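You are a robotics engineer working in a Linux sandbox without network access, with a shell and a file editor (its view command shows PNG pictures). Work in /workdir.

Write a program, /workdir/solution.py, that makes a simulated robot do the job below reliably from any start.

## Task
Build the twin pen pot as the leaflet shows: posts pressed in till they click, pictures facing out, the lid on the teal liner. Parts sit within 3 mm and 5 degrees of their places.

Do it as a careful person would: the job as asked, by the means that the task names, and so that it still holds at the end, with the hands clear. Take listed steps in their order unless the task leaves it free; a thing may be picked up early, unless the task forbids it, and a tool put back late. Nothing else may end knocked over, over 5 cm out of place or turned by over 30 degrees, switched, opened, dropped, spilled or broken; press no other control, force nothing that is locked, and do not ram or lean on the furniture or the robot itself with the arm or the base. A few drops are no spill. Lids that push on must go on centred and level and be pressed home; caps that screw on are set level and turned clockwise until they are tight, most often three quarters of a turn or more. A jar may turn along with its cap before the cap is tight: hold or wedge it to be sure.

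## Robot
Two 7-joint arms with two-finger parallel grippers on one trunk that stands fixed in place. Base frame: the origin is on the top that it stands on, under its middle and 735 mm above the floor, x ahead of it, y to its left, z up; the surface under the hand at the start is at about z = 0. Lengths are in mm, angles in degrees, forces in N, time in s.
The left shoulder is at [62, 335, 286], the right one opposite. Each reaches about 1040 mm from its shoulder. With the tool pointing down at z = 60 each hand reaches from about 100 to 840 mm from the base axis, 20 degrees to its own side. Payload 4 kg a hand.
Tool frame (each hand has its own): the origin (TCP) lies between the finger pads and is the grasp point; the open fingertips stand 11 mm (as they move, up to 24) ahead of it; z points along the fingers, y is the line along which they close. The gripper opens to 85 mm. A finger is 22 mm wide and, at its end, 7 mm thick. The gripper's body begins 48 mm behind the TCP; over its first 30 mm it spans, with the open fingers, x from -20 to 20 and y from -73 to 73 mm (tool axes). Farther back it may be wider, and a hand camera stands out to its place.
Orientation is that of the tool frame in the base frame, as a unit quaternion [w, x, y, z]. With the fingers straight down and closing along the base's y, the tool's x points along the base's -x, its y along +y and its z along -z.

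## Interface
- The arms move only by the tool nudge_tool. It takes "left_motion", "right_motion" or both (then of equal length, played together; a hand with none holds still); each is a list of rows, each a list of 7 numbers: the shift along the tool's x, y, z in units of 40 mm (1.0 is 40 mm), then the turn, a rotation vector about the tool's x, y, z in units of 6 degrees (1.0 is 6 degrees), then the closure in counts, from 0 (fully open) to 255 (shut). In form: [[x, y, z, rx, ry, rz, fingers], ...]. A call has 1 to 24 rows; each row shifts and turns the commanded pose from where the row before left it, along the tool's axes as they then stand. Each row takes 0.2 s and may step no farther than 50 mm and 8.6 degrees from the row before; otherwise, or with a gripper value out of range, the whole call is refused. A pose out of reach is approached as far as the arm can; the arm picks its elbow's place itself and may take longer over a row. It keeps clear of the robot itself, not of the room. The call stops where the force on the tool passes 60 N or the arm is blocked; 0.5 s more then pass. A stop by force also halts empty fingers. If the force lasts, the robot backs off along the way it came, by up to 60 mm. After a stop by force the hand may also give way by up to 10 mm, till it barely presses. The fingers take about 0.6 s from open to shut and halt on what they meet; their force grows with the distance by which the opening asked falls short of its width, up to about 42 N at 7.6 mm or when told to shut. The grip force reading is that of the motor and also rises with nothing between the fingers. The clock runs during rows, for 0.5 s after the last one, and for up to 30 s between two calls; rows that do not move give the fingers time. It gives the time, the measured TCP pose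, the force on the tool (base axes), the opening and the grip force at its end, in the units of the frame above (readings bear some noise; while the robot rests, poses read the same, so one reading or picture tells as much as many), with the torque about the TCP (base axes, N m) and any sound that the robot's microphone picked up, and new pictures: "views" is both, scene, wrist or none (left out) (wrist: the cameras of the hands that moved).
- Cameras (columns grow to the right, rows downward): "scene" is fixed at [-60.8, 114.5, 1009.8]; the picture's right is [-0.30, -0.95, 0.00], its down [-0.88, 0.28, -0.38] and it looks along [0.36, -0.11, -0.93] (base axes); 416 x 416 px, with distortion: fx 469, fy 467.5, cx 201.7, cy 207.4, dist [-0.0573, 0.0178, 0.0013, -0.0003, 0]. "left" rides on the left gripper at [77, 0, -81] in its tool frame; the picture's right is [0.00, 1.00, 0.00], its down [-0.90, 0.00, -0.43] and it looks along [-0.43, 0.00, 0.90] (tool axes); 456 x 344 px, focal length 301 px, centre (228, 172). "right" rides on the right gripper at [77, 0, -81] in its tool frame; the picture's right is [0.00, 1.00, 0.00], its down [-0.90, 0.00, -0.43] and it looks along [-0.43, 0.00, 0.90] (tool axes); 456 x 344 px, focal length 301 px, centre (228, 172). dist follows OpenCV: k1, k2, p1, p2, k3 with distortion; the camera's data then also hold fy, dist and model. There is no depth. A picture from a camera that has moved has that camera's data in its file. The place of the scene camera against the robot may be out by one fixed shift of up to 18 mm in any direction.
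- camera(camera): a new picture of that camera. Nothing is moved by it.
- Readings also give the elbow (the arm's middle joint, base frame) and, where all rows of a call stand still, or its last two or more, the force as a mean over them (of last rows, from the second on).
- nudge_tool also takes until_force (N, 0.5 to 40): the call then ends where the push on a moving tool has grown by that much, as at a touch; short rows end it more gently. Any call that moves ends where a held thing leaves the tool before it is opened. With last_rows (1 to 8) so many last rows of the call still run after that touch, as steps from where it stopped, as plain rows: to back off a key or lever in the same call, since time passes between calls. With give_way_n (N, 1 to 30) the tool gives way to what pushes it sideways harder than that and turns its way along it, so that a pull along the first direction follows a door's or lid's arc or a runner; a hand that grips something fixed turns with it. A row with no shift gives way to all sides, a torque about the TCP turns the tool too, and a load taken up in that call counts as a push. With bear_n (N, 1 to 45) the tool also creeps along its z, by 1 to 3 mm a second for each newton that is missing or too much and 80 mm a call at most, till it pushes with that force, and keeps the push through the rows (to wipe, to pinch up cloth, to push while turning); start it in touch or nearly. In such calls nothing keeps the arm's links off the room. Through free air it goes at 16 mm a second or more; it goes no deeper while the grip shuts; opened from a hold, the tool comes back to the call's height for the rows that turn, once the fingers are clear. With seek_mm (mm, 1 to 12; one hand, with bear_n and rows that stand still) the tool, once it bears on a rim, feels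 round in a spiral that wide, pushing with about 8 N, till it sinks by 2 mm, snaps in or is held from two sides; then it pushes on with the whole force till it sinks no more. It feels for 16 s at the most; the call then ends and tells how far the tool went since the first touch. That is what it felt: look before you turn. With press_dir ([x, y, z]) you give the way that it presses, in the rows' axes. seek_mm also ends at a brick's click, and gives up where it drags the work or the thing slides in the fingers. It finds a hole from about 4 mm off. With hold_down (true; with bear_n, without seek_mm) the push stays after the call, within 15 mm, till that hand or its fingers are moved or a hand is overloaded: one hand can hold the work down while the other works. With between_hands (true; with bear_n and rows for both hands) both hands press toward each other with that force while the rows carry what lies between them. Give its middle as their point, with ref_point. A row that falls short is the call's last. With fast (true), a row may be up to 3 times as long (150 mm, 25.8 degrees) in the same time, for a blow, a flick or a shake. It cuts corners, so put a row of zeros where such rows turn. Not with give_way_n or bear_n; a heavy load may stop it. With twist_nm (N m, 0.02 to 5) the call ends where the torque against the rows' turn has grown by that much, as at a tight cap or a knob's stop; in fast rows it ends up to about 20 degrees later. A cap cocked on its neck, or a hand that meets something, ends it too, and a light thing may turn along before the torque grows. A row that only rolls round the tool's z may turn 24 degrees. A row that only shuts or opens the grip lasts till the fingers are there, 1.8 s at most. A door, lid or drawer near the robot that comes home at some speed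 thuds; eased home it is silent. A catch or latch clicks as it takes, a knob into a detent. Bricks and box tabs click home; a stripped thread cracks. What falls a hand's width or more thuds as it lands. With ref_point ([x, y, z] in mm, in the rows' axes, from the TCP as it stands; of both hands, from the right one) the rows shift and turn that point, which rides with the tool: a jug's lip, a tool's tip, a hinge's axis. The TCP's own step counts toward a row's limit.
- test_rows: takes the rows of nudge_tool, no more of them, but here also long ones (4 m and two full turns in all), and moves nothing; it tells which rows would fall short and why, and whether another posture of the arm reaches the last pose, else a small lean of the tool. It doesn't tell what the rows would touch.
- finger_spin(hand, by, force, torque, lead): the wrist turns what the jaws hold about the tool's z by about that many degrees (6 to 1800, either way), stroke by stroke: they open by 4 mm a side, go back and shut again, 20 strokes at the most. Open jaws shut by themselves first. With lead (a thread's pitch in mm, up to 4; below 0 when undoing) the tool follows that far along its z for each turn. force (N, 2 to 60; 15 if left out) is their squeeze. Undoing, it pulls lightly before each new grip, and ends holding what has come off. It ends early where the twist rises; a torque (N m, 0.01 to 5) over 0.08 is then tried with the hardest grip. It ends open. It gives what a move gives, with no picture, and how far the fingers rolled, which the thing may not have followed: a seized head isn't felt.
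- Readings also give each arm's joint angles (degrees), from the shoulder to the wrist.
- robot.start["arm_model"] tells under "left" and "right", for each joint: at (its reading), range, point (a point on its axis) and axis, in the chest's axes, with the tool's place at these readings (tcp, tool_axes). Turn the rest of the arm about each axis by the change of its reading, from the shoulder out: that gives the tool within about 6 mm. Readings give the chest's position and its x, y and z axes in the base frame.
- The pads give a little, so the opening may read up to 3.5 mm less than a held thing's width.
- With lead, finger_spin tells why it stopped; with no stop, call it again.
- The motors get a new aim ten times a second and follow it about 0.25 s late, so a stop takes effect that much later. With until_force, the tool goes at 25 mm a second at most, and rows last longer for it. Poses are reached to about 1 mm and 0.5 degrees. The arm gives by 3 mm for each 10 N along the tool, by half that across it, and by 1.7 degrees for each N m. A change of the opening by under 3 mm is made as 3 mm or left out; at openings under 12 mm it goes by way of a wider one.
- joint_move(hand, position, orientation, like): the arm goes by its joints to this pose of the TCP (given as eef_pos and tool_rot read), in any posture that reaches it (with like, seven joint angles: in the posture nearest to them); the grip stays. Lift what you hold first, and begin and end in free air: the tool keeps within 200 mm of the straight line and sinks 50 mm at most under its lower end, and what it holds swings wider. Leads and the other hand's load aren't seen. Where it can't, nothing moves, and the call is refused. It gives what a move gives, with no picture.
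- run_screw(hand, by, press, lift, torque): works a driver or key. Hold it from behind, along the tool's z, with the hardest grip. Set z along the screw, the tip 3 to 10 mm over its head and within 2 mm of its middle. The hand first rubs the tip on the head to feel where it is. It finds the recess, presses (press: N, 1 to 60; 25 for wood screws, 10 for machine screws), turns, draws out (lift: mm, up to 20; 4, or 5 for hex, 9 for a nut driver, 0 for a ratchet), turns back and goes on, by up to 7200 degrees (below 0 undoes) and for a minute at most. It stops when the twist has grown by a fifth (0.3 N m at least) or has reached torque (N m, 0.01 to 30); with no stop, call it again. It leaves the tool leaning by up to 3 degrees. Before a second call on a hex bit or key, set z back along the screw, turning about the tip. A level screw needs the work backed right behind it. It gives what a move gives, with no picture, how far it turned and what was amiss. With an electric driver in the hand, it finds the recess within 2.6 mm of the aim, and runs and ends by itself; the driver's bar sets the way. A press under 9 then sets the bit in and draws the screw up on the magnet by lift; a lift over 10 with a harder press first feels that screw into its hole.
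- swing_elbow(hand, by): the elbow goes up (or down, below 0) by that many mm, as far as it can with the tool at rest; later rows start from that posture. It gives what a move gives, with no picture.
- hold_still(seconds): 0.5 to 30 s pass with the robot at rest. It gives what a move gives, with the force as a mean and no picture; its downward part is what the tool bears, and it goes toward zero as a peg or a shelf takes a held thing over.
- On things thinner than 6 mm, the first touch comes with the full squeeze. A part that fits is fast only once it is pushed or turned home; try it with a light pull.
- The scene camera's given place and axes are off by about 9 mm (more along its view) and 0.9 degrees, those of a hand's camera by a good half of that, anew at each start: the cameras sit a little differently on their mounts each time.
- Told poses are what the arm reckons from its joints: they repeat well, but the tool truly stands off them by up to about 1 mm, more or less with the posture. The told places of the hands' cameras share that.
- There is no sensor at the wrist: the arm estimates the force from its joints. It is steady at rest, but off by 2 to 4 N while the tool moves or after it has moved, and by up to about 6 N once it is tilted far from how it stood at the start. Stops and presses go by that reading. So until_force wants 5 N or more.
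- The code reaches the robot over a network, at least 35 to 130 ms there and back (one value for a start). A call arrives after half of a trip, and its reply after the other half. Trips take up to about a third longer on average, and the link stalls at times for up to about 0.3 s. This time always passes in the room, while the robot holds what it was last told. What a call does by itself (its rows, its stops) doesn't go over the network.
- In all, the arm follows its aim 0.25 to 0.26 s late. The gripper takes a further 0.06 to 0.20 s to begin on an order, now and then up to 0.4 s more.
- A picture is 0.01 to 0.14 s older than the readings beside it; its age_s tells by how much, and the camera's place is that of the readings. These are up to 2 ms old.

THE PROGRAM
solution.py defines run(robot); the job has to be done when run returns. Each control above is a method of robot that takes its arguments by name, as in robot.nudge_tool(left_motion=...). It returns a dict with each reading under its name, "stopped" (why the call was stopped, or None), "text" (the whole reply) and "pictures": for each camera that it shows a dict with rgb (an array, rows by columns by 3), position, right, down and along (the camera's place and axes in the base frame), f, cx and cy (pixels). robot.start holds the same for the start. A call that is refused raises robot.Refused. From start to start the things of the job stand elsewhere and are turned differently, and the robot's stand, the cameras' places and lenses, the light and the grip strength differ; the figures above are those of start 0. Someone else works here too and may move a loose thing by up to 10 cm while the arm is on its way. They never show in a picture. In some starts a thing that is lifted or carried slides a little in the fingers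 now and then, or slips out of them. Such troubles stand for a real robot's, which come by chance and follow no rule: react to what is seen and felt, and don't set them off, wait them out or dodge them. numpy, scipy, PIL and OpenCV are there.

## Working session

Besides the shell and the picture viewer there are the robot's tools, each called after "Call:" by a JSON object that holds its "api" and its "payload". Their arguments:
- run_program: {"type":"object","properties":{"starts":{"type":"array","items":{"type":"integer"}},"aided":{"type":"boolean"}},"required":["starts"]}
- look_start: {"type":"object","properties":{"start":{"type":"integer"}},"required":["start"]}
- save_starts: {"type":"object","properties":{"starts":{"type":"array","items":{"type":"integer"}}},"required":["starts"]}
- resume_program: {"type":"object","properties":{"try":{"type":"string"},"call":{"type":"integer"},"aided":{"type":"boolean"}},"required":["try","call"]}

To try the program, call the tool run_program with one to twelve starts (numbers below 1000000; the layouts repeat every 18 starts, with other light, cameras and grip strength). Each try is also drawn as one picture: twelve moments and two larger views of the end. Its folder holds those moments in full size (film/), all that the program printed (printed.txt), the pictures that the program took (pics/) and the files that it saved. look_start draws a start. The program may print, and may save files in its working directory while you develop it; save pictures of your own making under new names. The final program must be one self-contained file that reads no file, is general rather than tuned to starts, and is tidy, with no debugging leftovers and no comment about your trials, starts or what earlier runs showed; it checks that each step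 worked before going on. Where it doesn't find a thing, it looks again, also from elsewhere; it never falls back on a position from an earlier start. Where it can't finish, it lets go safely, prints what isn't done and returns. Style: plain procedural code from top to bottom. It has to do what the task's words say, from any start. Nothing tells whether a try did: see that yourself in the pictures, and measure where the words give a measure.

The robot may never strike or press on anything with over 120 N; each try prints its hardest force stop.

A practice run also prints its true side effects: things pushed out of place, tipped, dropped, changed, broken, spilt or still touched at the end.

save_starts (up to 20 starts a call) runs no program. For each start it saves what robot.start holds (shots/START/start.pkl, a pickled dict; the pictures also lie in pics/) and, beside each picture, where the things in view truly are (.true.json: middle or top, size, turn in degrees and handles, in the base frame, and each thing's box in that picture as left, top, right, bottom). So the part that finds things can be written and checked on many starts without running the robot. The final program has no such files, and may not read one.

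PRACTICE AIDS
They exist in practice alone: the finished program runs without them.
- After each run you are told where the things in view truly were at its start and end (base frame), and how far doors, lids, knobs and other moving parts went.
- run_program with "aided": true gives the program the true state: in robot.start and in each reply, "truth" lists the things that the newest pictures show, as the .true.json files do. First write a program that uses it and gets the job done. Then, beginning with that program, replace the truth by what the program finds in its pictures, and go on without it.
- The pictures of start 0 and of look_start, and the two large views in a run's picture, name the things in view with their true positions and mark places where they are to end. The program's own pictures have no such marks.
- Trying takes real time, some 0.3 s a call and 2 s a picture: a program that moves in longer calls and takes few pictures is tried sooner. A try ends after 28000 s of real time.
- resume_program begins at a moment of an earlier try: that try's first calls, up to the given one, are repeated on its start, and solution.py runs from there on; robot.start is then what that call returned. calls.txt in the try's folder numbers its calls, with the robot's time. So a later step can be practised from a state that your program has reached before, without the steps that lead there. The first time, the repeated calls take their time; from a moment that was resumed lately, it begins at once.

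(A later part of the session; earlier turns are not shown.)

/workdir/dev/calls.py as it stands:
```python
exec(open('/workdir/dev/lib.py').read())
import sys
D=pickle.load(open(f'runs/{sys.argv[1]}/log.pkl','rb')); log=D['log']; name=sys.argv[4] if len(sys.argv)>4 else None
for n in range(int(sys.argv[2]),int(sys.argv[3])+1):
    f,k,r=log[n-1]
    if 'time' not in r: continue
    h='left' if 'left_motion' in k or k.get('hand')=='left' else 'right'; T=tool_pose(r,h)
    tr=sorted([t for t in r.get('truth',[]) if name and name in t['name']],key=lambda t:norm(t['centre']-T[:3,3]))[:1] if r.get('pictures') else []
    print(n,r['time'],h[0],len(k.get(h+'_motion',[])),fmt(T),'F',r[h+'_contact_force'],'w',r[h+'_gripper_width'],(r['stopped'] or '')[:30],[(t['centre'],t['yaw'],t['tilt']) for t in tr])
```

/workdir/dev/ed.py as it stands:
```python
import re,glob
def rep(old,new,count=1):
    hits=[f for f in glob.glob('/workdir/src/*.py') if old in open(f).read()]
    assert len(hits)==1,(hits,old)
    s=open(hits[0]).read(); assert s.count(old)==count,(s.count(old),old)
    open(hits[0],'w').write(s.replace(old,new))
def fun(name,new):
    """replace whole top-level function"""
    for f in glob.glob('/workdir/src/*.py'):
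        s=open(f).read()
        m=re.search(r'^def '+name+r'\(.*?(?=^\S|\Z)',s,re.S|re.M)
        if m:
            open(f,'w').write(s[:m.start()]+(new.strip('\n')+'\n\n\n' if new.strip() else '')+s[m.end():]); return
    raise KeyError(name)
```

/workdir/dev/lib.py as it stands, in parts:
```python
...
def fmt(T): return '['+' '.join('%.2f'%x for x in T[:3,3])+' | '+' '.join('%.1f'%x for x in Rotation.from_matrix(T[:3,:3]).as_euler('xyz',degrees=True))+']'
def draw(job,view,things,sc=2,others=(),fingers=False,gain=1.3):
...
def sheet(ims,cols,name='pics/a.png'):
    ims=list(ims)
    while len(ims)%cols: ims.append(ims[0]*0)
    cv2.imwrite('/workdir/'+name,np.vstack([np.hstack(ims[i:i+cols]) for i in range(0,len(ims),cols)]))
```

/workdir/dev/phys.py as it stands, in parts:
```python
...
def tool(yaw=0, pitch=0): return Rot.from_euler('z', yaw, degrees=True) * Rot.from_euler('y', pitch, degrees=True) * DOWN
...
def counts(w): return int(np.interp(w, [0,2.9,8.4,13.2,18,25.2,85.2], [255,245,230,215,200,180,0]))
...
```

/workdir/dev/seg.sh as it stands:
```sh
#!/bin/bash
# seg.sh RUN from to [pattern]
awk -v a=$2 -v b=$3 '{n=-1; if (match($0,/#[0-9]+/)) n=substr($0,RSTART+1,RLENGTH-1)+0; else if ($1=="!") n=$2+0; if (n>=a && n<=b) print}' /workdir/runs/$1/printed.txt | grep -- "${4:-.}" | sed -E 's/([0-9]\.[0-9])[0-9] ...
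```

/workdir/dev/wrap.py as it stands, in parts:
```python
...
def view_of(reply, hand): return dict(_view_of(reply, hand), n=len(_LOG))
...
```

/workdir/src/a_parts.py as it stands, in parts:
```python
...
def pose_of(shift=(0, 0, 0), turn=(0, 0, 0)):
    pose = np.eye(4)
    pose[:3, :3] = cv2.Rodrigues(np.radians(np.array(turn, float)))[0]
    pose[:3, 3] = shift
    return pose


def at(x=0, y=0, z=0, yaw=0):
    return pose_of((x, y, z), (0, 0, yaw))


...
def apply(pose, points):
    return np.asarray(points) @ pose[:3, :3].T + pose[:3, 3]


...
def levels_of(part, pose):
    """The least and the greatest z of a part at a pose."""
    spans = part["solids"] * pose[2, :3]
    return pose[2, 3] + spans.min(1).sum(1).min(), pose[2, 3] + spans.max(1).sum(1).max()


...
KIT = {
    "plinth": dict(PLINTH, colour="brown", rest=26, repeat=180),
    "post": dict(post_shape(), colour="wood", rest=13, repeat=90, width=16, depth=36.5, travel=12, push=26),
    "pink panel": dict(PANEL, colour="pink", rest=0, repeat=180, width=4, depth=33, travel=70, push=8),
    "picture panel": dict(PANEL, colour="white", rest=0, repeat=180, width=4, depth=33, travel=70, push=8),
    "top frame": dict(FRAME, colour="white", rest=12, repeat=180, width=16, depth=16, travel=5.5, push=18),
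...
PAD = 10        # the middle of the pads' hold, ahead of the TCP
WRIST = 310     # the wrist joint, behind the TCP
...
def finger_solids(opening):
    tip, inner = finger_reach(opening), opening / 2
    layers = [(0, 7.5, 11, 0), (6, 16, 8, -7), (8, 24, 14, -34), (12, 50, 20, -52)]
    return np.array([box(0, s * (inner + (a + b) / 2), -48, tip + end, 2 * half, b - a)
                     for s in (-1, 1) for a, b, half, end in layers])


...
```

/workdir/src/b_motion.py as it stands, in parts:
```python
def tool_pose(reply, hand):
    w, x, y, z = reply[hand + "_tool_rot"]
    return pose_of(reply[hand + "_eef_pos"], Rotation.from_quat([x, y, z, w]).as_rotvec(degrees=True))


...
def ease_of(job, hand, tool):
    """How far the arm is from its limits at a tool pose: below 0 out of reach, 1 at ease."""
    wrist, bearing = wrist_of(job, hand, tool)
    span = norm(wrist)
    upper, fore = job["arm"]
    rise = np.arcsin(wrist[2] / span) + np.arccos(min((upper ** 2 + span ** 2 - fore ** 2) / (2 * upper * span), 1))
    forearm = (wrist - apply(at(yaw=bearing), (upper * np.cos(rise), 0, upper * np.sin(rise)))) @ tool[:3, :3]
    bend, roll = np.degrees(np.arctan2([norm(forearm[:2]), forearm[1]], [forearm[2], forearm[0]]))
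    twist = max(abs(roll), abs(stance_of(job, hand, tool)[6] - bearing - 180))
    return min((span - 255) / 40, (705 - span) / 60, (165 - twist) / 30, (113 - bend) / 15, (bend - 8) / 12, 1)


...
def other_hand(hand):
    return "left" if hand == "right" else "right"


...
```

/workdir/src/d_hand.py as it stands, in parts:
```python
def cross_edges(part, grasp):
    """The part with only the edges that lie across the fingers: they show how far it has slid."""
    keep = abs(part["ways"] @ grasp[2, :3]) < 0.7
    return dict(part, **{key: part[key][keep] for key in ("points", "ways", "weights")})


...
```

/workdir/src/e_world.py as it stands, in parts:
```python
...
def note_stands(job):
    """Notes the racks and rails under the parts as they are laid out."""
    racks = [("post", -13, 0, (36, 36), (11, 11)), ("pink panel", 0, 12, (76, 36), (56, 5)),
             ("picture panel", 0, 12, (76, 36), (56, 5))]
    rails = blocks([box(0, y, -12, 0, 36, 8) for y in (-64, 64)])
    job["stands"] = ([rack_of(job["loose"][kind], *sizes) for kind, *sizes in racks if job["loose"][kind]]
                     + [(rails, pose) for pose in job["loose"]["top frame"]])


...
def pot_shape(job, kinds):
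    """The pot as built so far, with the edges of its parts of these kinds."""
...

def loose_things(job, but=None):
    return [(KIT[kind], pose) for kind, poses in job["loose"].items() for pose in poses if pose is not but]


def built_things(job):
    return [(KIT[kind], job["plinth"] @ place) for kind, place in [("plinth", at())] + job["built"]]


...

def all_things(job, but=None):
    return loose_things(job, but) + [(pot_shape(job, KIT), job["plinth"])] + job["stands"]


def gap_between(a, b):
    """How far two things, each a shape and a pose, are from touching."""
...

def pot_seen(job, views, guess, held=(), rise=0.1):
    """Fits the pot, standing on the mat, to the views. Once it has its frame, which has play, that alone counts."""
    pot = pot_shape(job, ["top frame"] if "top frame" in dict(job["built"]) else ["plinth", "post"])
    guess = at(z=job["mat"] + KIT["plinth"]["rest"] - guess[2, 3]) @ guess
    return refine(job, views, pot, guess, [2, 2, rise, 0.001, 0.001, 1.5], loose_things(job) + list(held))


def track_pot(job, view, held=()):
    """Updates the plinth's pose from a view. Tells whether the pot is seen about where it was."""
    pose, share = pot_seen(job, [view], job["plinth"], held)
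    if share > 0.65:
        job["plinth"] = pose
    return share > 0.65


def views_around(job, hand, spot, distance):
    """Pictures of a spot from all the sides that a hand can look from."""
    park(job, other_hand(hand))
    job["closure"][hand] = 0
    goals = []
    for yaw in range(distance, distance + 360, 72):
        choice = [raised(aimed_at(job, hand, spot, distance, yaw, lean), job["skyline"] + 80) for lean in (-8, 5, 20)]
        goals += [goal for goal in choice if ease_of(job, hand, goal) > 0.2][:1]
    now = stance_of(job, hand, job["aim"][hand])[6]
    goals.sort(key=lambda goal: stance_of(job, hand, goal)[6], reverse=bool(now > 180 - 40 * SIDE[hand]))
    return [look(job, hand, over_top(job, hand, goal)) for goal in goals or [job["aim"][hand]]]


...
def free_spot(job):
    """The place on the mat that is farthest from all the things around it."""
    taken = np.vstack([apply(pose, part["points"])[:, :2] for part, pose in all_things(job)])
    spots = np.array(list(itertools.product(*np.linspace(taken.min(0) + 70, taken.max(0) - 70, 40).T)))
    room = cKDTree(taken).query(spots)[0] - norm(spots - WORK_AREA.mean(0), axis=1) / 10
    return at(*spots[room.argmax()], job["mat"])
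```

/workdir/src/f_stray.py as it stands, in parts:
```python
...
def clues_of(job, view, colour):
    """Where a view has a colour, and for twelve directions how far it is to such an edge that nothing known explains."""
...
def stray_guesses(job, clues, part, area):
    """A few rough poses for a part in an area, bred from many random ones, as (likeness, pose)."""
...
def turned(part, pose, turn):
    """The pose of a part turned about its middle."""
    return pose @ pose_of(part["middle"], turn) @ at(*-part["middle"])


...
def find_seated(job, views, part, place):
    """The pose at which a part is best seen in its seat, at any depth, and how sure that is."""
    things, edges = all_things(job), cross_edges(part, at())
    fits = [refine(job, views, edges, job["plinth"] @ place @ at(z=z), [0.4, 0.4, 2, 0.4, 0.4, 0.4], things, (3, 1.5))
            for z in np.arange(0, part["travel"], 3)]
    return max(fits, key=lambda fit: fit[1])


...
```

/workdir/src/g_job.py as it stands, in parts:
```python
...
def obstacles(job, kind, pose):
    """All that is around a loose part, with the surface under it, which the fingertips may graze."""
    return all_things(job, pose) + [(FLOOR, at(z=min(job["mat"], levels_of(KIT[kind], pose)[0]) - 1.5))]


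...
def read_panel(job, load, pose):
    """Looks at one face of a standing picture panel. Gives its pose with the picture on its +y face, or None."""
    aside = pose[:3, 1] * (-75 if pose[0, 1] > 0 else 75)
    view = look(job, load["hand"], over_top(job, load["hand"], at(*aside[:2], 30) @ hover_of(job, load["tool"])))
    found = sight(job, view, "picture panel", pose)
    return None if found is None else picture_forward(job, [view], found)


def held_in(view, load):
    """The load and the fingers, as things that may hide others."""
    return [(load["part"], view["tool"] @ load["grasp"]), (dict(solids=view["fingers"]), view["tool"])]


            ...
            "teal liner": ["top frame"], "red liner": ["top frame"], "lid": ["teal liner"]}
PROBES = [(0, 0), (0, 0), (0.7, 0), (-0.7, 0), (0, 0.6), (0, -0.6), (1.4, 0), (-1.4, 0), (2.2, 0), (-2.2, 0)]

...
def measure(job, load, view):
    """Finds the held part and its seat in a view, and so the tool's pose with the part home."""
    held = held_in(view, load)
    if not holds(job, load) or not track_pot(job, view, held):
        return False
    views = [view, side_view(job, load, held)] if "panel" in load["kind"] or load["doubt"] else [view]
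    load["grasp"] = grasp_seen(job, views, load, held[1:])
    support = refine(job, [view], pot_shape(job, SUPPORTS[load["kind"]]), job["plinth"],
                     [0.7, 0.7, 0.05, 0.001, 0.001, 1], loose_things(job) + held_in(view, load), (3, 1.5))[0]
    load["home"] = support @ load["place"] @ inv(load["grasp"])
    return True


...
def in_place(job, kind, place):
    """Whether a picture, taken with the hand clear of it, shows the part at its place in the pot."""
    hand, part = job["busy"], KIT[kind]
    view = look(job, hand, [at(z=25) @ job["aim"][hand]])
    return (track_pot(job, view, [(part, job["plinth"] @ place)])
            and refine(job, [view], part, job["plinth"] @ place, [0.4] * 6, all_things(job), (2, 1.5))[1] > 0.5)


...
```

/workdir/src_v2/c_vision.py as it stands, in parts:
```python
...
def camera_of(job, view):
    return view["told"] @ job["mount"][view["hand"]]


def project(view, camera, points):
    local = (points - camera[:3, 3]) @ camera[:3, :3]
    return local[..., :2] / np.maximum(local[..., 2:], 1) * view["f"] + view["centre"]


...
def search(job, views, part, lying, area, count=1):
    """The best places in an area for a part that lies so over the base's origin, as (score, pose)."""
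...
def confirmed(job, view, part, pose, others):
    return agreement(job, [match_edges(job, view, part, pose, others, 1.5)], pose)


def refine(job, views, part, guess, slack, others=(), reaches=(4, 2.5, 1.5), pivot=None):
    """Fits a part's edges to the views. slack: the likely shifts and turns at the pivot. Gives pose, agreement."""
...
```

View /workdir/pics/a.png

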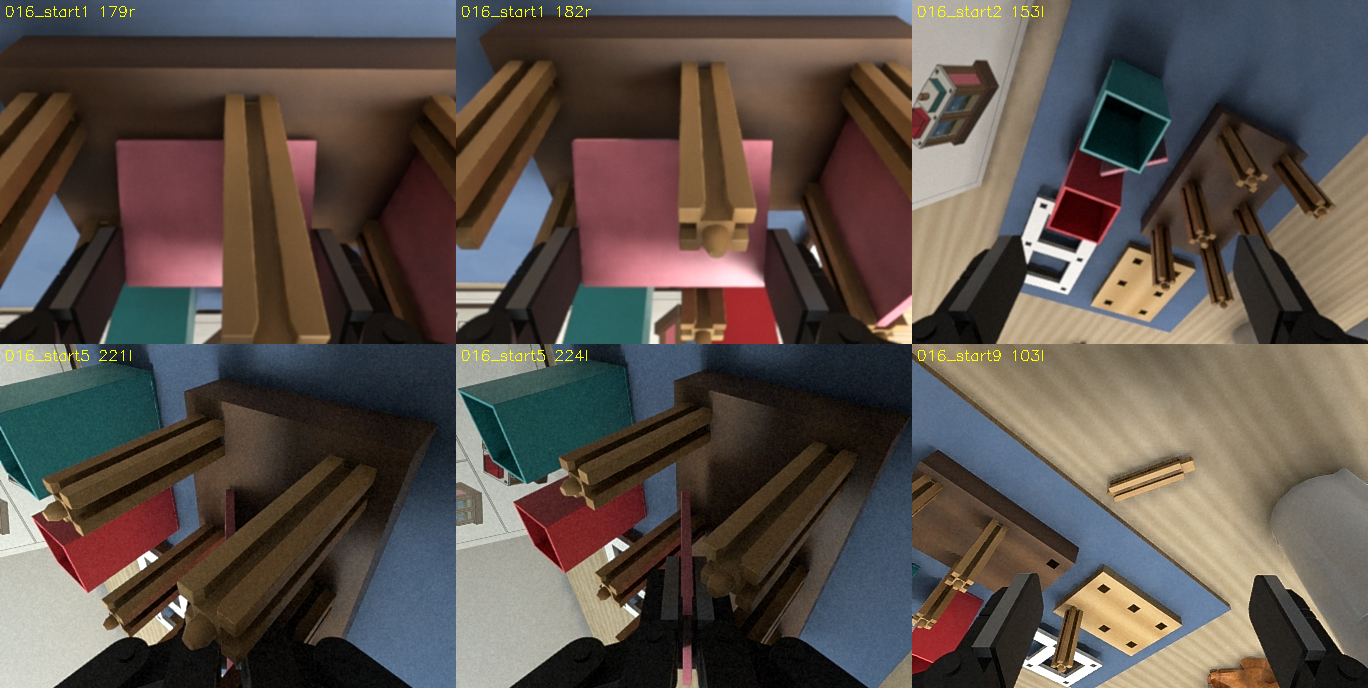

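```bash
cd /workdir && W=140 dev/seg.sh 016_start10 521 612 'find_s\|!\|tamp\|in_place\|refine' | head -24; python3 dev/calls.py 016_start10 528 529 "red" | cut -c60-; python3 dev/calls.py 016_start10 570 570 "red"; echo; W=200 dev/seg.sh 016_start10 289 365 'plan_meet\|close_on\|hand_over\|picture_forward\|!\|grasp_seen' | sed 's/picture panel//; s/picture_forward/pf/'
```

```text
! 521 RIGDROP row 3 left the tool
#527 find_seated (v523,v524,v525,v526,v527) -> ([311.5 130.5 105.8|0.5 0.1 88.1],0.8)
#531 find_seated (v528,v529,v530,v531) -> ([310.7 130.1 105.8|1.1 0.2 88.0],0.9)
#537 tamp red liner -> False
#543 find_seated (v539,v540,v541,v542,v543) -> ([310.6 129.9 37.0|0 -0.1 88.1],0.6)
#543 find_stray (v539,v540,v541,v542,v543) -> ([309.6 129.2 34.6|-0.5 0.4 -91.8],0.7)
#547 find_seated (v544,v545,v546,v547) -> ([310.4 129.3 34.9|-0.1 -0.5 88.3],0.9)
#553 tamp red liner -> False
#559 find_seated (v555,v556,v557,v558,v559) -> ([310.6 129.9 36.8|0.2 -0.2 88.2],0.7)
#559 find_stray (v555,v556,v557,v558,v559) -> ([309.9 128.1 34.8|-0.3 -0.2 -91.9],0.7)
#563 find_seated (v560,v561,v562,v563) -> ([311.1 129.6 37.9|-0.3 -0.5 88.3],0.7)
#563 find_stray (v560,v561,v562,v563) -> ([309.7 128.7 34.7|-0.1 -0.3 178.3],0.8)
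! 569 1660.9 left [310.0, 130.2, 148.0] F [1.0, -0.2, 1.5] w 36.3 ['stopped in row 2 (left hand): the held thing left the tool; the commande
#569 tamp red liner -> True
#570 refine (v570)  -> ([308.9 99.0 35.0|0 0 -2.1],0.6)
#570 in_place red liner -> False
#576 find_seated (v572,v573,v574,v575,v576) -> ([310.6 130 36.8|0.1 -0.2 88.4],0.7)
#576 find_stray (v572,v573,v574,v575,v576) -> ([309.1 128.7 34.8|-0.1 -0.8 178.3],0.7)
#580 find_seated (v577,v578,v579,v580) -> ([310.3 129.0 34.7|0 -0.3 88.2],0.9)
! 586 1714.9 left [310.0, 131.5, 147.8] F [0.2, -0.2, 0.4] w 38.0 ['stopped in row 2 (left hand): the held thing left the tool; the commande
#586 tamp red liner -> True
#587 refine (v587)  -> ([309.2 98.8 35.0|0 0 -2.1],0.6)
#587 in_place red liner -> False
#593 find_seated (v589,v590,v591,v592,v593) -> ([310.6 129.9 36.8|0.1 -0.2 88.3],0.7)
0.4, -0.2, -0.3] w 85.1  [([311.0, 131.0, 150.0], -92.0, 1)]
.0, 0.1, 0.2] w 85.1  [([311.0, 131.0, 150.0], -92.0, 1)]
570 1662.3 l 4 [310.10 130.50 173.30 | -179.8 -0.2 -92.1] F [0.2, -0.6, -0.1] w 38.0  [([310.0, 129.0, 79.0], -92.0, 0)]

! 289 RIGDROP row 6 left the tool
#301 pf (v298,v299,v300,v301) [399.3 -123.8 19.5|89.8 -19.4 -90.4] -> [399.3 -123.8 19.5|-89.8 19.4 89.6]
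#305 close_on -> True
#306 plan_meeting -> None
#306 hand_over < right G[16.1 34.5 -10.8|-90 15.0 180] tool[365.1 -107.0 29.0|-179.8 4.4 89.6]> -> None
! 310 889.7 right [425.9, -61.8, 28.2] F [0.2, 0.1, -0.3] w 68.8 ['stopped in row 15 (right hand): the force on the tool changed by as much as was asked; the']
#322 pf (v319,v320,v321,v322) [391.9 -49.1 10.4|89.7 -0.3 89.8] -> [391.9 -49.1 10.4|-89.7 0.3 -90.2]
#327 close_on -> True
#328 plan_meeting -> None
#328 hand_over < left G[0.7 34.5 -15.4|-90 0.2 180] tool[425.8 -49.3 23.0|-179.7 0.2 -89.8]> -> None
! 331 959.8 left [421.2, -66.7, 25.9] F [1.4, 0.2, 0.9] w 68.8 ['stopped in row 17 (left hand): the force on the tool changed by as much as was asked; the ']
#345 pf (v342,v343,v344,v345) [392.6 -49.0 9.7|88.6 -0.2 59.7] -> [392.6 -49.0 9.7|-88.6 0.2 -120.3]
#358 pf (v355,v356,v357,v358) [392.7 -48.7 10.1|-89.0 -0.4 -120.3] -> [392.7 -48.7 10.1|-89.0 -0.4 -120.3]
#362 close_on -> True
#363 plan_meeting -> ([390.8 -49.3 240.3|-180 45.0 -90],[390.8 -17.6 245.1|135.1 0 0])
#365 grasp_seen -> [32.6 0.3 18.3|88.7 0 -89.5]
```

```bash
cd /workdir && W=200 dev/seg.sh 016_start12 190 285 'hand_over\|grasp_seen\|lower_in\|refine (v[0-9]*) pink' | sed 's/pink panel//' | head -22; python3 dev/calls.py 016_start12 205 236 "pink" | grep "r [0-9]" | cut -c1-150 | head -24
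```

```text
#197 refine (v197) pink -> ([305.8 243.8 24.6|80.2 -2.2 -13.0],0.9)
#206 grasp_seen -> [31.4 -0.2 29.9|-105.2 -0.1 90.4]
#209 refine (v209) pink -> ([328.9 -72.2 198.0|43.7 0.3 178.8],0.5)
#216 hand_over < right G[-31.4 -0.2 -29.9|74.8 0.1 89.6] tool[297.4 211.3 48.5|177.8 -5.2 77.2]> -> <pink panel left G[0.2 0 -59.8|0 -0.2 0] tool[329.6 -30.8 241.3|136.3 -0.3 -1.2]>
#218 grasp_seen -> [2.8 0 58.4|179.9 0 -179.9]
#221 grasp_seen -> [4.2 0.4 58.5|179.9 -0.9 179.9]
#223 lower_in -> 71.0
#226 grasp_seen -> [2.6 -0.1 58.5|179.8 -1.2 179.7]
#228 grasp_seen -> [4.4 0.2 58.4|179.9 -1.1 180]
#230 grasp_seen -> [4.1 0.3 58.7|179.7 -1.1 180]
#232 lower_in -> 70.7
#235 grasp_seen -> [4.7 0.4 58.7|180 -1.3 179.8]
#237 lower_in -> 70.4
#240 grasp_seen -> [6.8 0.7 57.8|-180 -2.2 -180]
#242 grasp_seen -> [5.4 0.4 58.6|180 -1.7 180]
#244 grasp_seen -> [4.8 0.2 59.7|179.9 -1.9 -179.9]
#246 lower_in -> 69.3
#249 grasp_seen -> [2.8 0 58.8|179.8 -1.4 179.8]
#251 grasp_seen -> [5.0 0.3 58.8|179.8 -1.7 -179.9]
#253 grasp_seen -> [5.3 0.3 58.8|179.9 -1.8 179.9]
#255 lower_in -> 70.2
#258 grasp_seen -> [4.9 0.4 59.0|179.9 -1.5 -180]
205 674.9 r 24 [322.40 1.60 234.40 | -164.1 18.3 -49.0] F [0.2, -1.2, -2.1] w 54.9  []
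206 677.1 r 8 [330.10 -60.70 240.20 | 179.5 30.1 -89.8] F [-0.4, -0.8, -1.8] w 54.9  [([330.0, -51.0, 226.0], -178.0, 134)]
213 691.5 r 1 [330.30 -59.70 239.40 | -179.4 30.4 -90.0] F [1.5, -3.4, -1.7] w 67.6  []
214 692.9 r 4 [331.20 -83.60 280.10 | 179.8 30.0 -90.0] F [0.3, -2.3, -2.3] w 67.6  []
215 694.1 r 3 [331.10 -118.60 339.60 | 179.8 30.0 -90.2] F [1.0, -1.6, -2.6] w 67.6  []
216 697.1 r 12 [357.50 -541.20 290.20 | -179.8 0.3 -89.9] F [-0.5, 0.6, 0.9] w 67.6  []
218 703.0 r 14 [445.70 -88.30 304.40 | -180.0 39.7 -54.3] F [1.1, -4.3, -1.2] w 85.3  [([313.0, 159.0, 188.0], 180.0, 179)]
221 711.6 r 1 [445.70 -88.60 304.40 | -180.0 39.7 -54.3] F [1.1, -4.3, -1.2] w 85.3  [([309.0, 160.0, 141.0], 180.0, 179)]
226 722.5 r 1 [445.70 -88.60 304.40 | -180.0 39.7 -54.3] F [1.1, -4.4, -1.2] w 85.3  [([308.0, 160.0, 141.0], -180.0, 180)]
228 728.1 r 1 [445.70 -88.60 304.40 | -180.0 39.7 -54.3] F [1.1, -4.3, -1.2] w 85.3  [([310.0, 159.0, 142.0], 179.0, 180)]
230 733.7 r 1 [445.70 -88.60 304.40 | -180.0 39.7 -54.3] F [1.1, -4.4, -1.2] w 85.3  [([308.0, 160.0, 141.0], 180.0, 180)]
235 744.7 r 1 [445.70 -88.60 304.40 | -180.0 39.7 -54.3] F [1.2, -4.3, -1.2] w 85.3  [([309.0, 161.0, 141.0], 180.0, 179)]
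```

```bash
cd /workdir && cat > /tmp/t.py <<'EOF'
exec(open('/workdir/dev/lib.py').read())
ims=[]
D=pickle.load(open(f'runs/016_start12/log.pkl','rb')); log=D['log']
M=[c for c in D['calls'] if c[0]=='measure' and 216<c[1]<270]
for c,nx in zip(M,M[1:]):
    n=c[3][1]; r=log[n-1][2]; load=dict(nx[3][0]); load['part']=KIT[load['kind']]; job=nx[2]; v=view_of(r,load['hand'])
    P=v['tool']@load['grasp']
    r2=log[n][2]
    tp=[t for t in r2['truth'] if 'pink' in t['name'] and t['centre'][2]>100]; pl=[t for t in r2['truth'] if 'plinth' in t['name']]
    print(n,'est mid',apply(P,(0,0,34.5)),'bottom',P[:3,3],[(t['centre'],t['yaw'],t['tilt']) for t in tp],'seat',(load['home']@load['grasp'])[:2,3],[(t['centre'],t['yaw']) for t in pl])
    if n in (220,234):
        for vv in (v,view_of(r2,other_hand(load['hand']))):
            ims.append(draw(job,vv,[(load['part'],P),(pot_shape(job,["post"]),load['home']@load['grasp']@inv(load['place']))],sc=2,others=held_in(v,load)[1:])[60:660,130:780])
sheet(ims[:2],2)
EOF
python3 /tmp/t.py
```

```text
217 est mid [314.39 158.83 188.83] bottom [314.5  158.71 154.33] [([313.0, 159.0, 188.0], 180.0, 179)] seat [310.89 159.72] [([310.0, 96.0, 22.0], -90.0)]
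220 est mid [311.32 159.84 141.72] bottom [311.85 159.89 107.23] [([309.0, 160.0, 141.0], 180.0, 179)] seat [310.78 159.5 ] [([310.0, 96.0, 22.0], -90.0)]
225 est mid [308.65 159.58 142.15] bottom [308.83 159.73 107.65] [([308.0, 160.0, 141.0], -180.0, 180)] seat [310.69 159.57] [([310.0, 96.0, 22.0], -90.0)]
227 est mid [312.61 159.09 142.56] bottom [312.65 158.95 108.06] [([310.0, 159.0, 142.0], 179.0, 180)] seat [310.62 159.56] [([310.0, 96.0, 22.0], -90.0)]
229 est mid [310.4  159.32 141.42] bottom [310.42 159.2  106.92] [([308.0, 160.0, 141.0], 180.0, 180)] seat [310.68 159.58] [([310.0, 96.0, 22.0], -90.0)]
234 est mid [311.22 160.07 141.98] bottom [311.67 159.81 107.48] [([309.0, 161.0, 141.0], 180.0, 179)] seat [310.6  159.41] [([310.0, 96.0, 22.0], -90.0)]
239 est mid [312.13 159.71 142.74] bottom [312.83 159.56 108.25] [([308.0, 160.0, 141.0], 180.0, 180)] seat [310.5  159.47] [([310.0, 96.0, 22.0], -90.0)]
241 est mid [309.44 159.74 141.59] bottom [309.24 159.91 107.09] [([306.0, 160.0, 141.0], -180.0, 179)] seat [308.23 160.19] [([309.0, 96.0, 22.0], -89.0)]
243 est mid [307.55 160.37 141.32] bottom [307.63 160.44 106.82] [([305.0, 161.0, 142.0], -179.0, 179)] seat [307.25 160.47] [([308.0, 97.0, 22.0], -88.0)]
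248 est mid [304.95 160.1  142.88] bottom [304.57 160.02 108.38] [([304.0, 160.0, 142.0], -178.0, 179)] seat [306.33 160.79] [([308.0, 97.0, 22.0], -88.0)]
250 est mid [308.2  160.6  142.51] bottom [308.21 160.65 108.01] [([306.0, 161.0, 142.0], -178.0, 179)] seat [306.15 160.6 ] [([308.0, 97.0, 22.0], -88.0)]
252 est mid [306.87 160.78 142.21] bottom [306.93 160.79 107.71] [([304.0, 161.0, 142.0], -178.0, 179)] seat [306.12 160.82] [([308.0, 97.0, 22.0], -88.0)]
257 est mid [304.85 160.64 142.02] bottom [304.85 160.51 107.52] [([302.0, 161.0, 142.0], -178.0, 179)] seat [304.43 161.03] [([307.0, 97.0, 22.0], -87.0)]
```

View /workdir/pics/a.png

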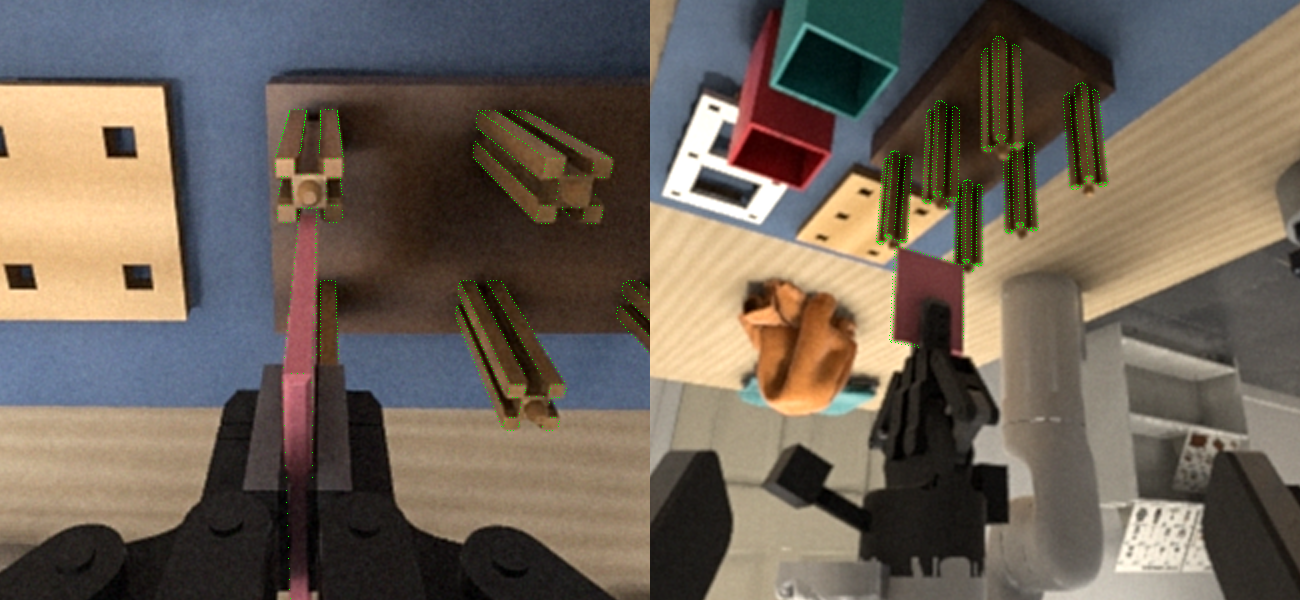

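```bash
cd /workdir && cat > /tmp/t.py <<'EOF'
exec(open('/workdir/dev/lib.py').read())
ims=[]
D=pickle.load(open(f'runs/016_start12/log.pkl','rb')); log=D['log']
M=[c for c in D['calls'] if c[0]=='measure' and 216<c[1]<270]
for c in M[1:5:3]:
    n=c[3][1]; load=dict(c[3][0]); part=load['part']=KIT[load['kind']]; job=c[2]; v=view_of(log[n-1][2],load['hand']); s=view_of(log[n][2],other_hand(load['hand']))
    held=held_in(v,load); track_pot(job,v,held); ps=pot_seen(job,[s],job['plinth'],held,0.7); print(fmt(job['plinth']),fmt(ps[0]),ps[1])
    s['told']=job['plinth']@inv(ps[0])@s['told']; tool=v['tool']; views=[v,s]
    for x in (0,1,2,3,4,5):
        g=tool@at(x,0,58.5)@pose_of(turn=(0,180,0))
        p=refine(job,views,part,g,[1,.3,.7,.3,.4,1],held[1:],(3,2,1.5),tool@at(z=PAD))[0]
        print(x,fmt(inv(tool)@p),np.array([confirmed(job,w,e,p,held[1:]) for w in views for e in (part,cross_edges(part,load['grasp']))]))
        if x in (1,4) and n==220:
            for w,sc in ((v,4),(s,8)):
                u=project(w,camera_of(job,w),apply(p,(0 if w is s else -27,0,34))).astype(int)*sc
                if w is v: u=np.array([215,180])*sc
                ims.append(draw(job,w,[(part,p)],sc=sc,others=held[1:])[u[1]-260:u[1]+260,u[0]-(190 if w is s else 100):u[0]+(190 if w is s else 100)])
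ims=[np.where(cv2.dilate(((im==(0,255,0)).all(2)).astype(np.uint8),np.ones((2,2)))[...,None]>0,np.uint8((0,255,0)),im) for im in ims]
sheet(ims,4)
EOF
python3 /tmp/t.py
```

```text
[310.98 95.51 34.75 | -0.0 -0.0 0.2] [310.33 96.55 34.40 | -0.0 -0.0 0.2] 0.8482979685085331
0 [0.36 0.19 58.49 | 179.7 -0.3 179.5] [0.76 0.69 0.76 0.9 ]
1 [1.78 0.25 58.34 | 179.8 -0.5 179.7] [0.84 0.83 0.49 0.68]
2 [4.22 0.44 58.57 | 180.0 -0.9 179.9] [0.85 0.84 0.9  0.9 ]
3 [4.26 0.43 58.57 | 180.0 -0.9 179.9] [0.83 0.84 0.9  0.9 ]
4 [4.28 0.44 58.54 | 180.0 -0.9 179.9] [0.82 0.84 0.9  0.9 ]
5 [5.28 0.55 58.41 | -180.0 -0.3 -179.9] [0.8  0.78 0.66 0.86]
[310.89 95.59 34.87 | -0.0 -0.0 0.2] [310.22 96.60 34.39 | -0.0 -0.0 0.2] 0.8532061235475418
0 [1.19 0.08 58.55 | 179.6 -0.3 179.8] [0.78 0.74 0.52 0.77]
1 [1.26 0.05 58.51 | 179.5 -0.3 179.8] [0.76 0.71 0.56 0.84]
2 [2.21 0.16 58.44 | 179.6 0.3 180.0] [0.86 0.86 0.82 0.73]
3 [2.88 0.18 58.50 | 179.7 -0.1 -180.0] [0.81 0.82 0.8  0.71]
4 [4.38 0.32 58.72 | 179.7 -0.4 -179.9] [0.74 0.75 0.89 0.86]
5 [3.97 0.32 58.71 | 179.7 -0.1 -180.0] [0.71 0.7  0.92 0.91]
```

View /workdir/pics/a.png

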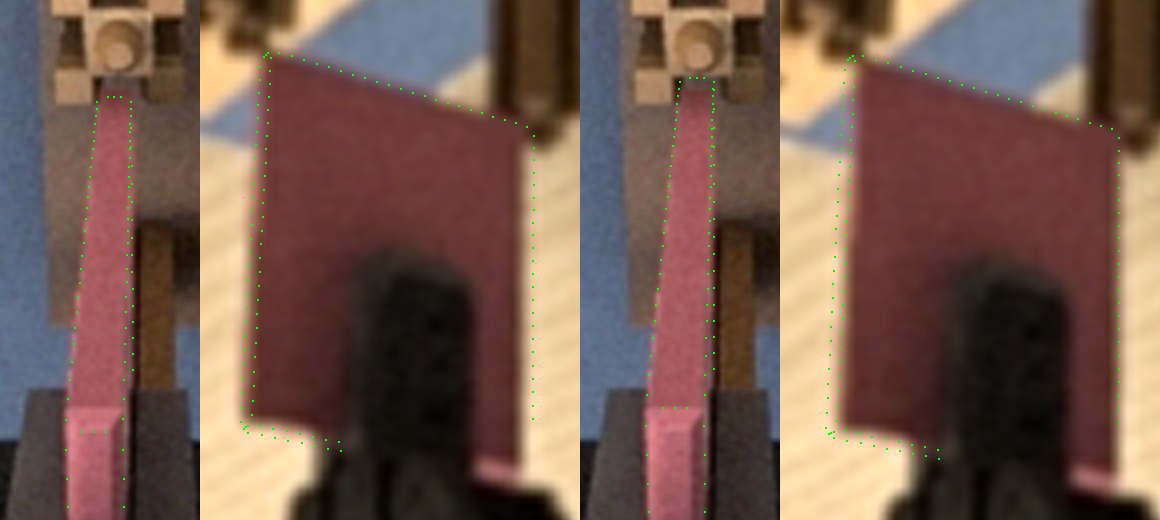

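```bash
cd /workdir && cat > /tmp/t.py <<'EOF'
exec(open('/workdir/dev/lib.py').read())
import collections
D=pickle.load(open(f'runs/016_start12/log.pkl','rb')); log=D['log']
for n in (220,221,229,230): print(n,fmt(tool_pose(log[n-1][2],'left')),[k for k in list(log[n-1][2]['pictures'].values())[0] if k not in('rgb','position','right','down','along')])
for run in ['016_start12','016_start15','016_start3','016_start6','016_start10','015_start7','015_start8','015_start13','015_start14','015_start11']:
    D=pickle.load(open(f'runs/{run}/log.pkl','rb')); log=D['log']; out=collections.defaultdict(list)
    for c in D['calls']:
        if c[0]!='measure' or 'panel' not in c[3][0]['kind']: continue
        n=c[3][1]; load=dict(c[3][0]); part=load['part']=KIT[load['kind']]; job=c[2]; h=load['hand']
        if log[n-1][2][h+'_gripper_width']<2 or 'home' not in load: continue
        k=n if other_hand(h) in log[n][2].get('pictures',{}) else n+1
        if other_hand(h) not in log[k][2].get('pictures',{}): continue
        v=view_of(log[n-1][2],h); s=view_of(log[k][2],other_hand(h))
        held=held_in(v,load); track_pot(job,v,held); ps=pot_seen(job,[s],job['plinth'],held,0.7)
        s['told']=job['plinth']@inv(ps[0])@s['told']; tool=v['tool']
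        p=refine(job,[s],part,tool@load['grasp'],[2,.01,2,.01,.01,.01],held[1:],(3,2,1.5),tool@at(z=PAD))[0]
        T=log[k][2]['truth']; tp=[t for t in T if load['kind'] in t['name'] and t['centre'][2]>100]; pl=[t for t in T if 'plinth' in t['name']]
        if not tp or not pl: continue
        d=(apply(p,(0,0,34.5))-job['plinth'][:3,3])-(np.array(tp[0]['centre'])-pl[0]['centre']-[0,0,13])
        d0=(apply(tool@load['grasp'],(0,0,34.5))-job['plinth'][:3,3])-(np.array(tp[0]['centre'])-pl[0]['centre']-[0,0,13])
        a=0 if 'pink' in load['kind'] else 1
        out[(len(job['built']),h[0])].append((d[a],d0[a]))
    print(run,' '.join('%d%s:%.1f/%.1f'%(*k,*np.mean(v,0)) for k,v in out.items()))
EOF
python3 /tmp/t.py
```

```text
220 [307.60 160.30 165.80 | 180.0 0.0 0.0] ['f', 'cx', 'cy', 'age_s']
221 [307.60 160.30 165.80 | 180.0 0.0 0.0] ['f', 'cx', 'cy', 'age_s']
229 [307.30 160.00 165.70 | 179.5 1.0 -0.0] ['f', 'cx', 'cy', 'age_s']
230 [307.30 160.00 165.70 | 179.5 1.0 -0.0] ['f', 'cx', 'cy', 'age_s']
016_start12 6l:1.5/1.7 7r:-0.5/-0.8 8r:-0.3/-0.7 9r:0.4/0.4 10r:0.1/0.2 11r:1.3/0.6 12r:-0.4/-0.3
016_start15 6r:0.4/0.2 7r:0.1/-0.2 8l:-0.2/-0.7 9r:0.4/0.0 10l:-0.5/-0.0 11l:-0.2/-0.1 12l:0.7/0.4
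016_start3 6r:-0.2/-0.2 7r:0.4/-0.1 8l:-0.3/-1.4 9r:0.6/0.0 10r:0.4/-0.1 11l:1.0/0.9 12r:0.1/-0.1
016_start6 7r:1.2/0.5 10r:-1.7/-1.1 11l:0.2/0.3 12r:-0.6/-0.1
016_start10 6r:0.1/0.1 7r:-0.2/0.1 8r:0.5/0.0 9r:-0.2/-0.1 10l:-0.8/-0.3 11l:-0.2/0.1 12r:-0.4/0.1
015_start7 6r:-1.4/-1.0 7r:-0.9/-1.2 8r:1.9/1.1 9r:-0.6/-0.8 10r:-0.9/0.1 11l:2.0/1.1 12r:1.1/1.3
015_start8 6r:1.2/1.2 7r:-0.7/-0.9 8r:1.0/0.4 9r:0.1/0.5 10r:-0.3/-0.1 11r:-0.3/-0.4 12l:-0.0/-0.4
015_start13 6r:0.3/0.3 7r:-0.3/-0.2 8r:0.3/-0.2 9r:0.2/-0.1 10r:0.3/0.1 11r:0.3/0.1 12l:-0.3/-0.6
015_start14 6r:0.3/0.4 7r:1.0/0.3 8r:-0.2/-0.8 9r:0.5/0.2 10r:0.7/0.6 11r:0.1/-0.3 12r:-0.1/-0.5
015_start11 6r:0.3/0.3 7r:0.5/1.1 8r:0.4/0.3 9r:0.3/0.3 10r:-0.1/0.4 11l:-0.1/-0.1 12r:-1.0/0.0
```

```bash
cd /workdir && rm -rf src_v3 && cp -r src src_v3 && cat > /tmp/e5.py <<'EOF'
exec(open('/workdir/dev/ed.py').read())
rep('''    layers = [(0, 7.5, 11, 0), (6, 16, 8, -7), (8, 24, 14, -34), (12, 50, 20, -52)]''',
    '''    layers = [(0, 7.5, 11, 0), (6, 16, 8, -7), (8, 24, 14, -34), (12, min(50, 73 - inner), 20, -52)]''')
rep('''    return min((span - 255) / 40, (705 - span) / 60, (165 - twist) / 30, (113 - bend) / 15, (bend - 8) / 12, 1)''',
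'''    off_trunk = norm(apply(tool, [(0, 0, 0), (100, 0, -90), (0, 0, -WRIST)])[:, :2], axis=1).min()
    return min((span - 255) / 40, (705 - span) / 60, (165 - twist) / 30, (113 - bend) / 15, (bend - 8) / 12,
               (off_trunk - 90) / 100, 1)''')
rep("if ease_of(job, hand, goal) > 0.2][:1]", "if ease_of(job, hand, goal) > 0.3][:1]")
fun('pot_seen', '''
def pot_seen(job, views, guess, held=(), rise=0.1):
    """Fits the pot, standing on the mat, to the views. Once it has its frame, which has play, that alone counts."""
    pot = pot_shape(job, ["top frame"] if "top frame" in dict(job["built"]) else ["plinth", "post"])
    sink, screens, fits = job["mat"] + KIT["plinth"]["rest"] - guess[2, 3], loose_things(job) + list(held), []
    for x, y in sorted(itertools.product(range(-8, 9, 4), repeat=2), key=norm):
        fits.append(refine(job, views, pot, at(x, y, sink) @ guess, [2, 2, rise, 0.001, 0.001, 1.5], screens))
        if fits[-1][1] > 0.75:
            break
    return max(fits, key=lambda fit: fit[1])
''')
fun('track_pot', '''
def track_pot(job, views, held=()):
    """Updates the plinth's pose. Tells whether the views show the pot about where it was."""
    pose, share = pot_seen(job, views, job["plinth"], held)
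    if share > 0.65:
        job["plinth"] = pose
    return share > 0.65
''')
rep('track_pot(job, view, held)', 'track_pot(job, [view], held)')
rep('track_pot(job, view, [(part', 'track_pot(job, [view], [(part')
fun('loose_things', '''
def loose_things(job):
    return [(KIT[kind], pose) for kind, poses in job["loose"].items() for pose in poses]
''')
fun('all_things', '''
def all_things(job):
    return loose_things(job) + [(pot_shape(job, KIT), job["plinth"])] + job["stands"]
''')
rep('all_things(job, pose)', 'all_things(job)', 2)
fun('find_stray', '''
def find_stray(job, views, part, area, hunches):
    """The likeliest pose of a part that isn't among the known things, and how sure that is, from 0 to 1."""
    things, fits = all_things(job), [(0, at(), 0)]
    known = np.array([apply(pose, thing["middle"]) for thing, pose in loose_things(job) + built_things(job)])
    clues = [clues_of(job, view, part["colour"]) for view in views]
    for score, rough in stray_guesses(job, clues, part, area) + [(1, pose) for pose in hunches]:
        for guess in (rough, turned(part, rough, (0, 180, 0))):
            pose, share = refine(job, views, part, guess, [3, 3, 3, 5, 5, 5], things, pivot=guess @ at(*part["middle"]))
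            gap = min([levels_of(part, pose)[0] - job["mat"]] + [gap_between((part, pose), thing) for thing in things])
            if norm(known - apply(pose, part["middle"]), axis=1).min() > 6:
                sure = min(share, 2 * score)
                fits.append((sure + 0.04 * pose[2, 2] + 0.02 * min(gap + 1, 0), pose, sure))
    return max(fits, key=lambda fit: fit[0])[1:]
''')
rep("PROBES = [(0, 0), (0, 0), (0.7, 0), (-0.7, 0), (0, 0.6), (0, -0.6), (1.4, 0), (-1.4, 0), (2.2, 0), (-2.2, 0)]",
    "PROBES = [(0, 0), (0, 0), (0.8, 0), (-0.8, 0), (1.6, 0), (-1.6, 0), (0, 0.6), (0, -0.6), (2.4, 0), (-2.4, 0)]")
EOF
python3 /tmp/e5.py; cat > dev/locs.py <<'EOF'
import re
def locs(runs):
    for run in runs:
        D=pickle.load(open(f'/workdir/runs/{run}/log.pkl','rb')); log=D['log']; L=[c for c in D['calls'] if c[0]=='locate']
        for l in open(f'/workdir/runs/{run}/printed.txt'):
            m=re.search(r'#(\d+) find_seated \((.*?)\)',l)
            if not m: continue
            ns=[int(x[1:]) for x in m[2].split(',')]; c=[c for c in L if c[1]<ns[0]][-1]
            views=[view_of(log[n-1][2],list(log[n-1][2]['pictures'])[0]) for n in ns]
            truth={(t['name'],tuple(t['centre'])):t for n in ns for t in log[n-1][2]['truth'] if 'centre' in t}
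            yield run,ns[-1],dict(c[2]),c[3][0],c[3][1],views,[t for t in truth.values() if c[3][0] in t['name']]
EOF
cat > /tmp/t.py <<'EOF'
exec(open('/workdir/dev/lib.py').read()); exec(open('/workdir/dev/locs.py').read())
import sys
R=[]
for run,n,job,kind,place,views,truth in locs(sys.argv[2:]):
    part=KIT[kind]; ok=track_pot(job,views); pose,s=find_seated(job,views,part,place); things=all_things(job)
    per=sorted(confirmed(job,v,cross_edges(part,at()),pose,things) for v in views)
    mid=apply(pose,part['bounds'].mean(0)); e=min([norm(t['centre']-mid) for t in truth],default=99)
    R.append((run[4:],n,kind[:4],ok,round(e,1),round(s,2),round(np.mean(per),2),np.round(per,1).tolist()))
pickle.dump(R,open(f'/tmp/R{sys.argv[1]}.pkl','wb'))
EOF
(python3 /tmp/t.py 0 016_start{0,1,2,5,6} & python3 /tmp/t.py 1 016_start{10,3,12,15}; wait); python3 - <<'EOF'
import pickle
R=pickle.load(open('/tmp/R0.pkl','rb'))+pickle.load(open('/tmp/R1.pkl','rb'))
f=lambda r:' '.join(map(str,r))
print('seated, worst'); [print(f(r)) for r in sorted([r for r in R if r[4]<4],key=lambda r:r[6])[:9]]
print('not seated, worst'); [print(f(r)) for r in sorted([r for r in R if r[4]>=4],key=lambda r:-r[6])[:8]]
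print(len(R),sum(r[3] for r in R))
EOF
```

```text
seated, worst
start3 219 pink True 2.8 0.66 0.6 [0.5, 0.6, 0.6, 0.7, 0.7]
start3 214 pink True 3.2 0.69 0.68 [0.4, 0.6, 0.8, 0.9]
start10 531 red  True 2.0 0.73 0.71 [0.4, 0.7, 0.7, 1.0]
start3 360 teal True 2.1 0.76 0.74 [0.7, 0.7, 0.7, 0.8, 0.8]
start3 355 teal True 2.4 0.81 0.8 [0.7, 0.8, 0.8, 0.9]
start3 398 lid True 1.2 0.94 0.9 [0.8, 0.9, 0.9, 1.0]
start10 559 red  True 0.9 0.94 0.92 [0.9, 0.9, 0.9, 0.9, 1.0]
start10 576 red  True 0.7 0.95 0.92 [0.8, 0.9, 0.9, 0.9, 1.0]
start1 45 post True 0.9 0.95 0.93 [0.9, 0.9, 0.9, 0.9]
not seated, worst
start0 97 post True 64.8 0.97 0.96 [0.9, 1.0, 1.0, 1.0]
start1 109 post True 71.9 0.96 0.95 [1.0, 1.0, 1.0, 1.0]
start3 154 post True 63.3 0.96 0.95 [0.9, 0.9, 1.0, 1.0]
start15 96 post True 64.3 0.96 0.95 [0.9, 0.9, 1.0, 1.0]
start3 150 post True 63.1 0.95 0.93 [0.9, 0.9, 0.9, 1.0, 1.0]
start1 105 post True 71.6 0.94 0.92 [0.9, 0.9, 0.9, 0.9, 1.0]
start15 92 post True 64.3 0.91 0.9 [0.8, 0.9, 0.9, 0.9, 1.0]
start0 93 post True 65.0 0.9 0.89 [0.8, 0.8, 0.9, 0.9, 0.9]
114 111
```

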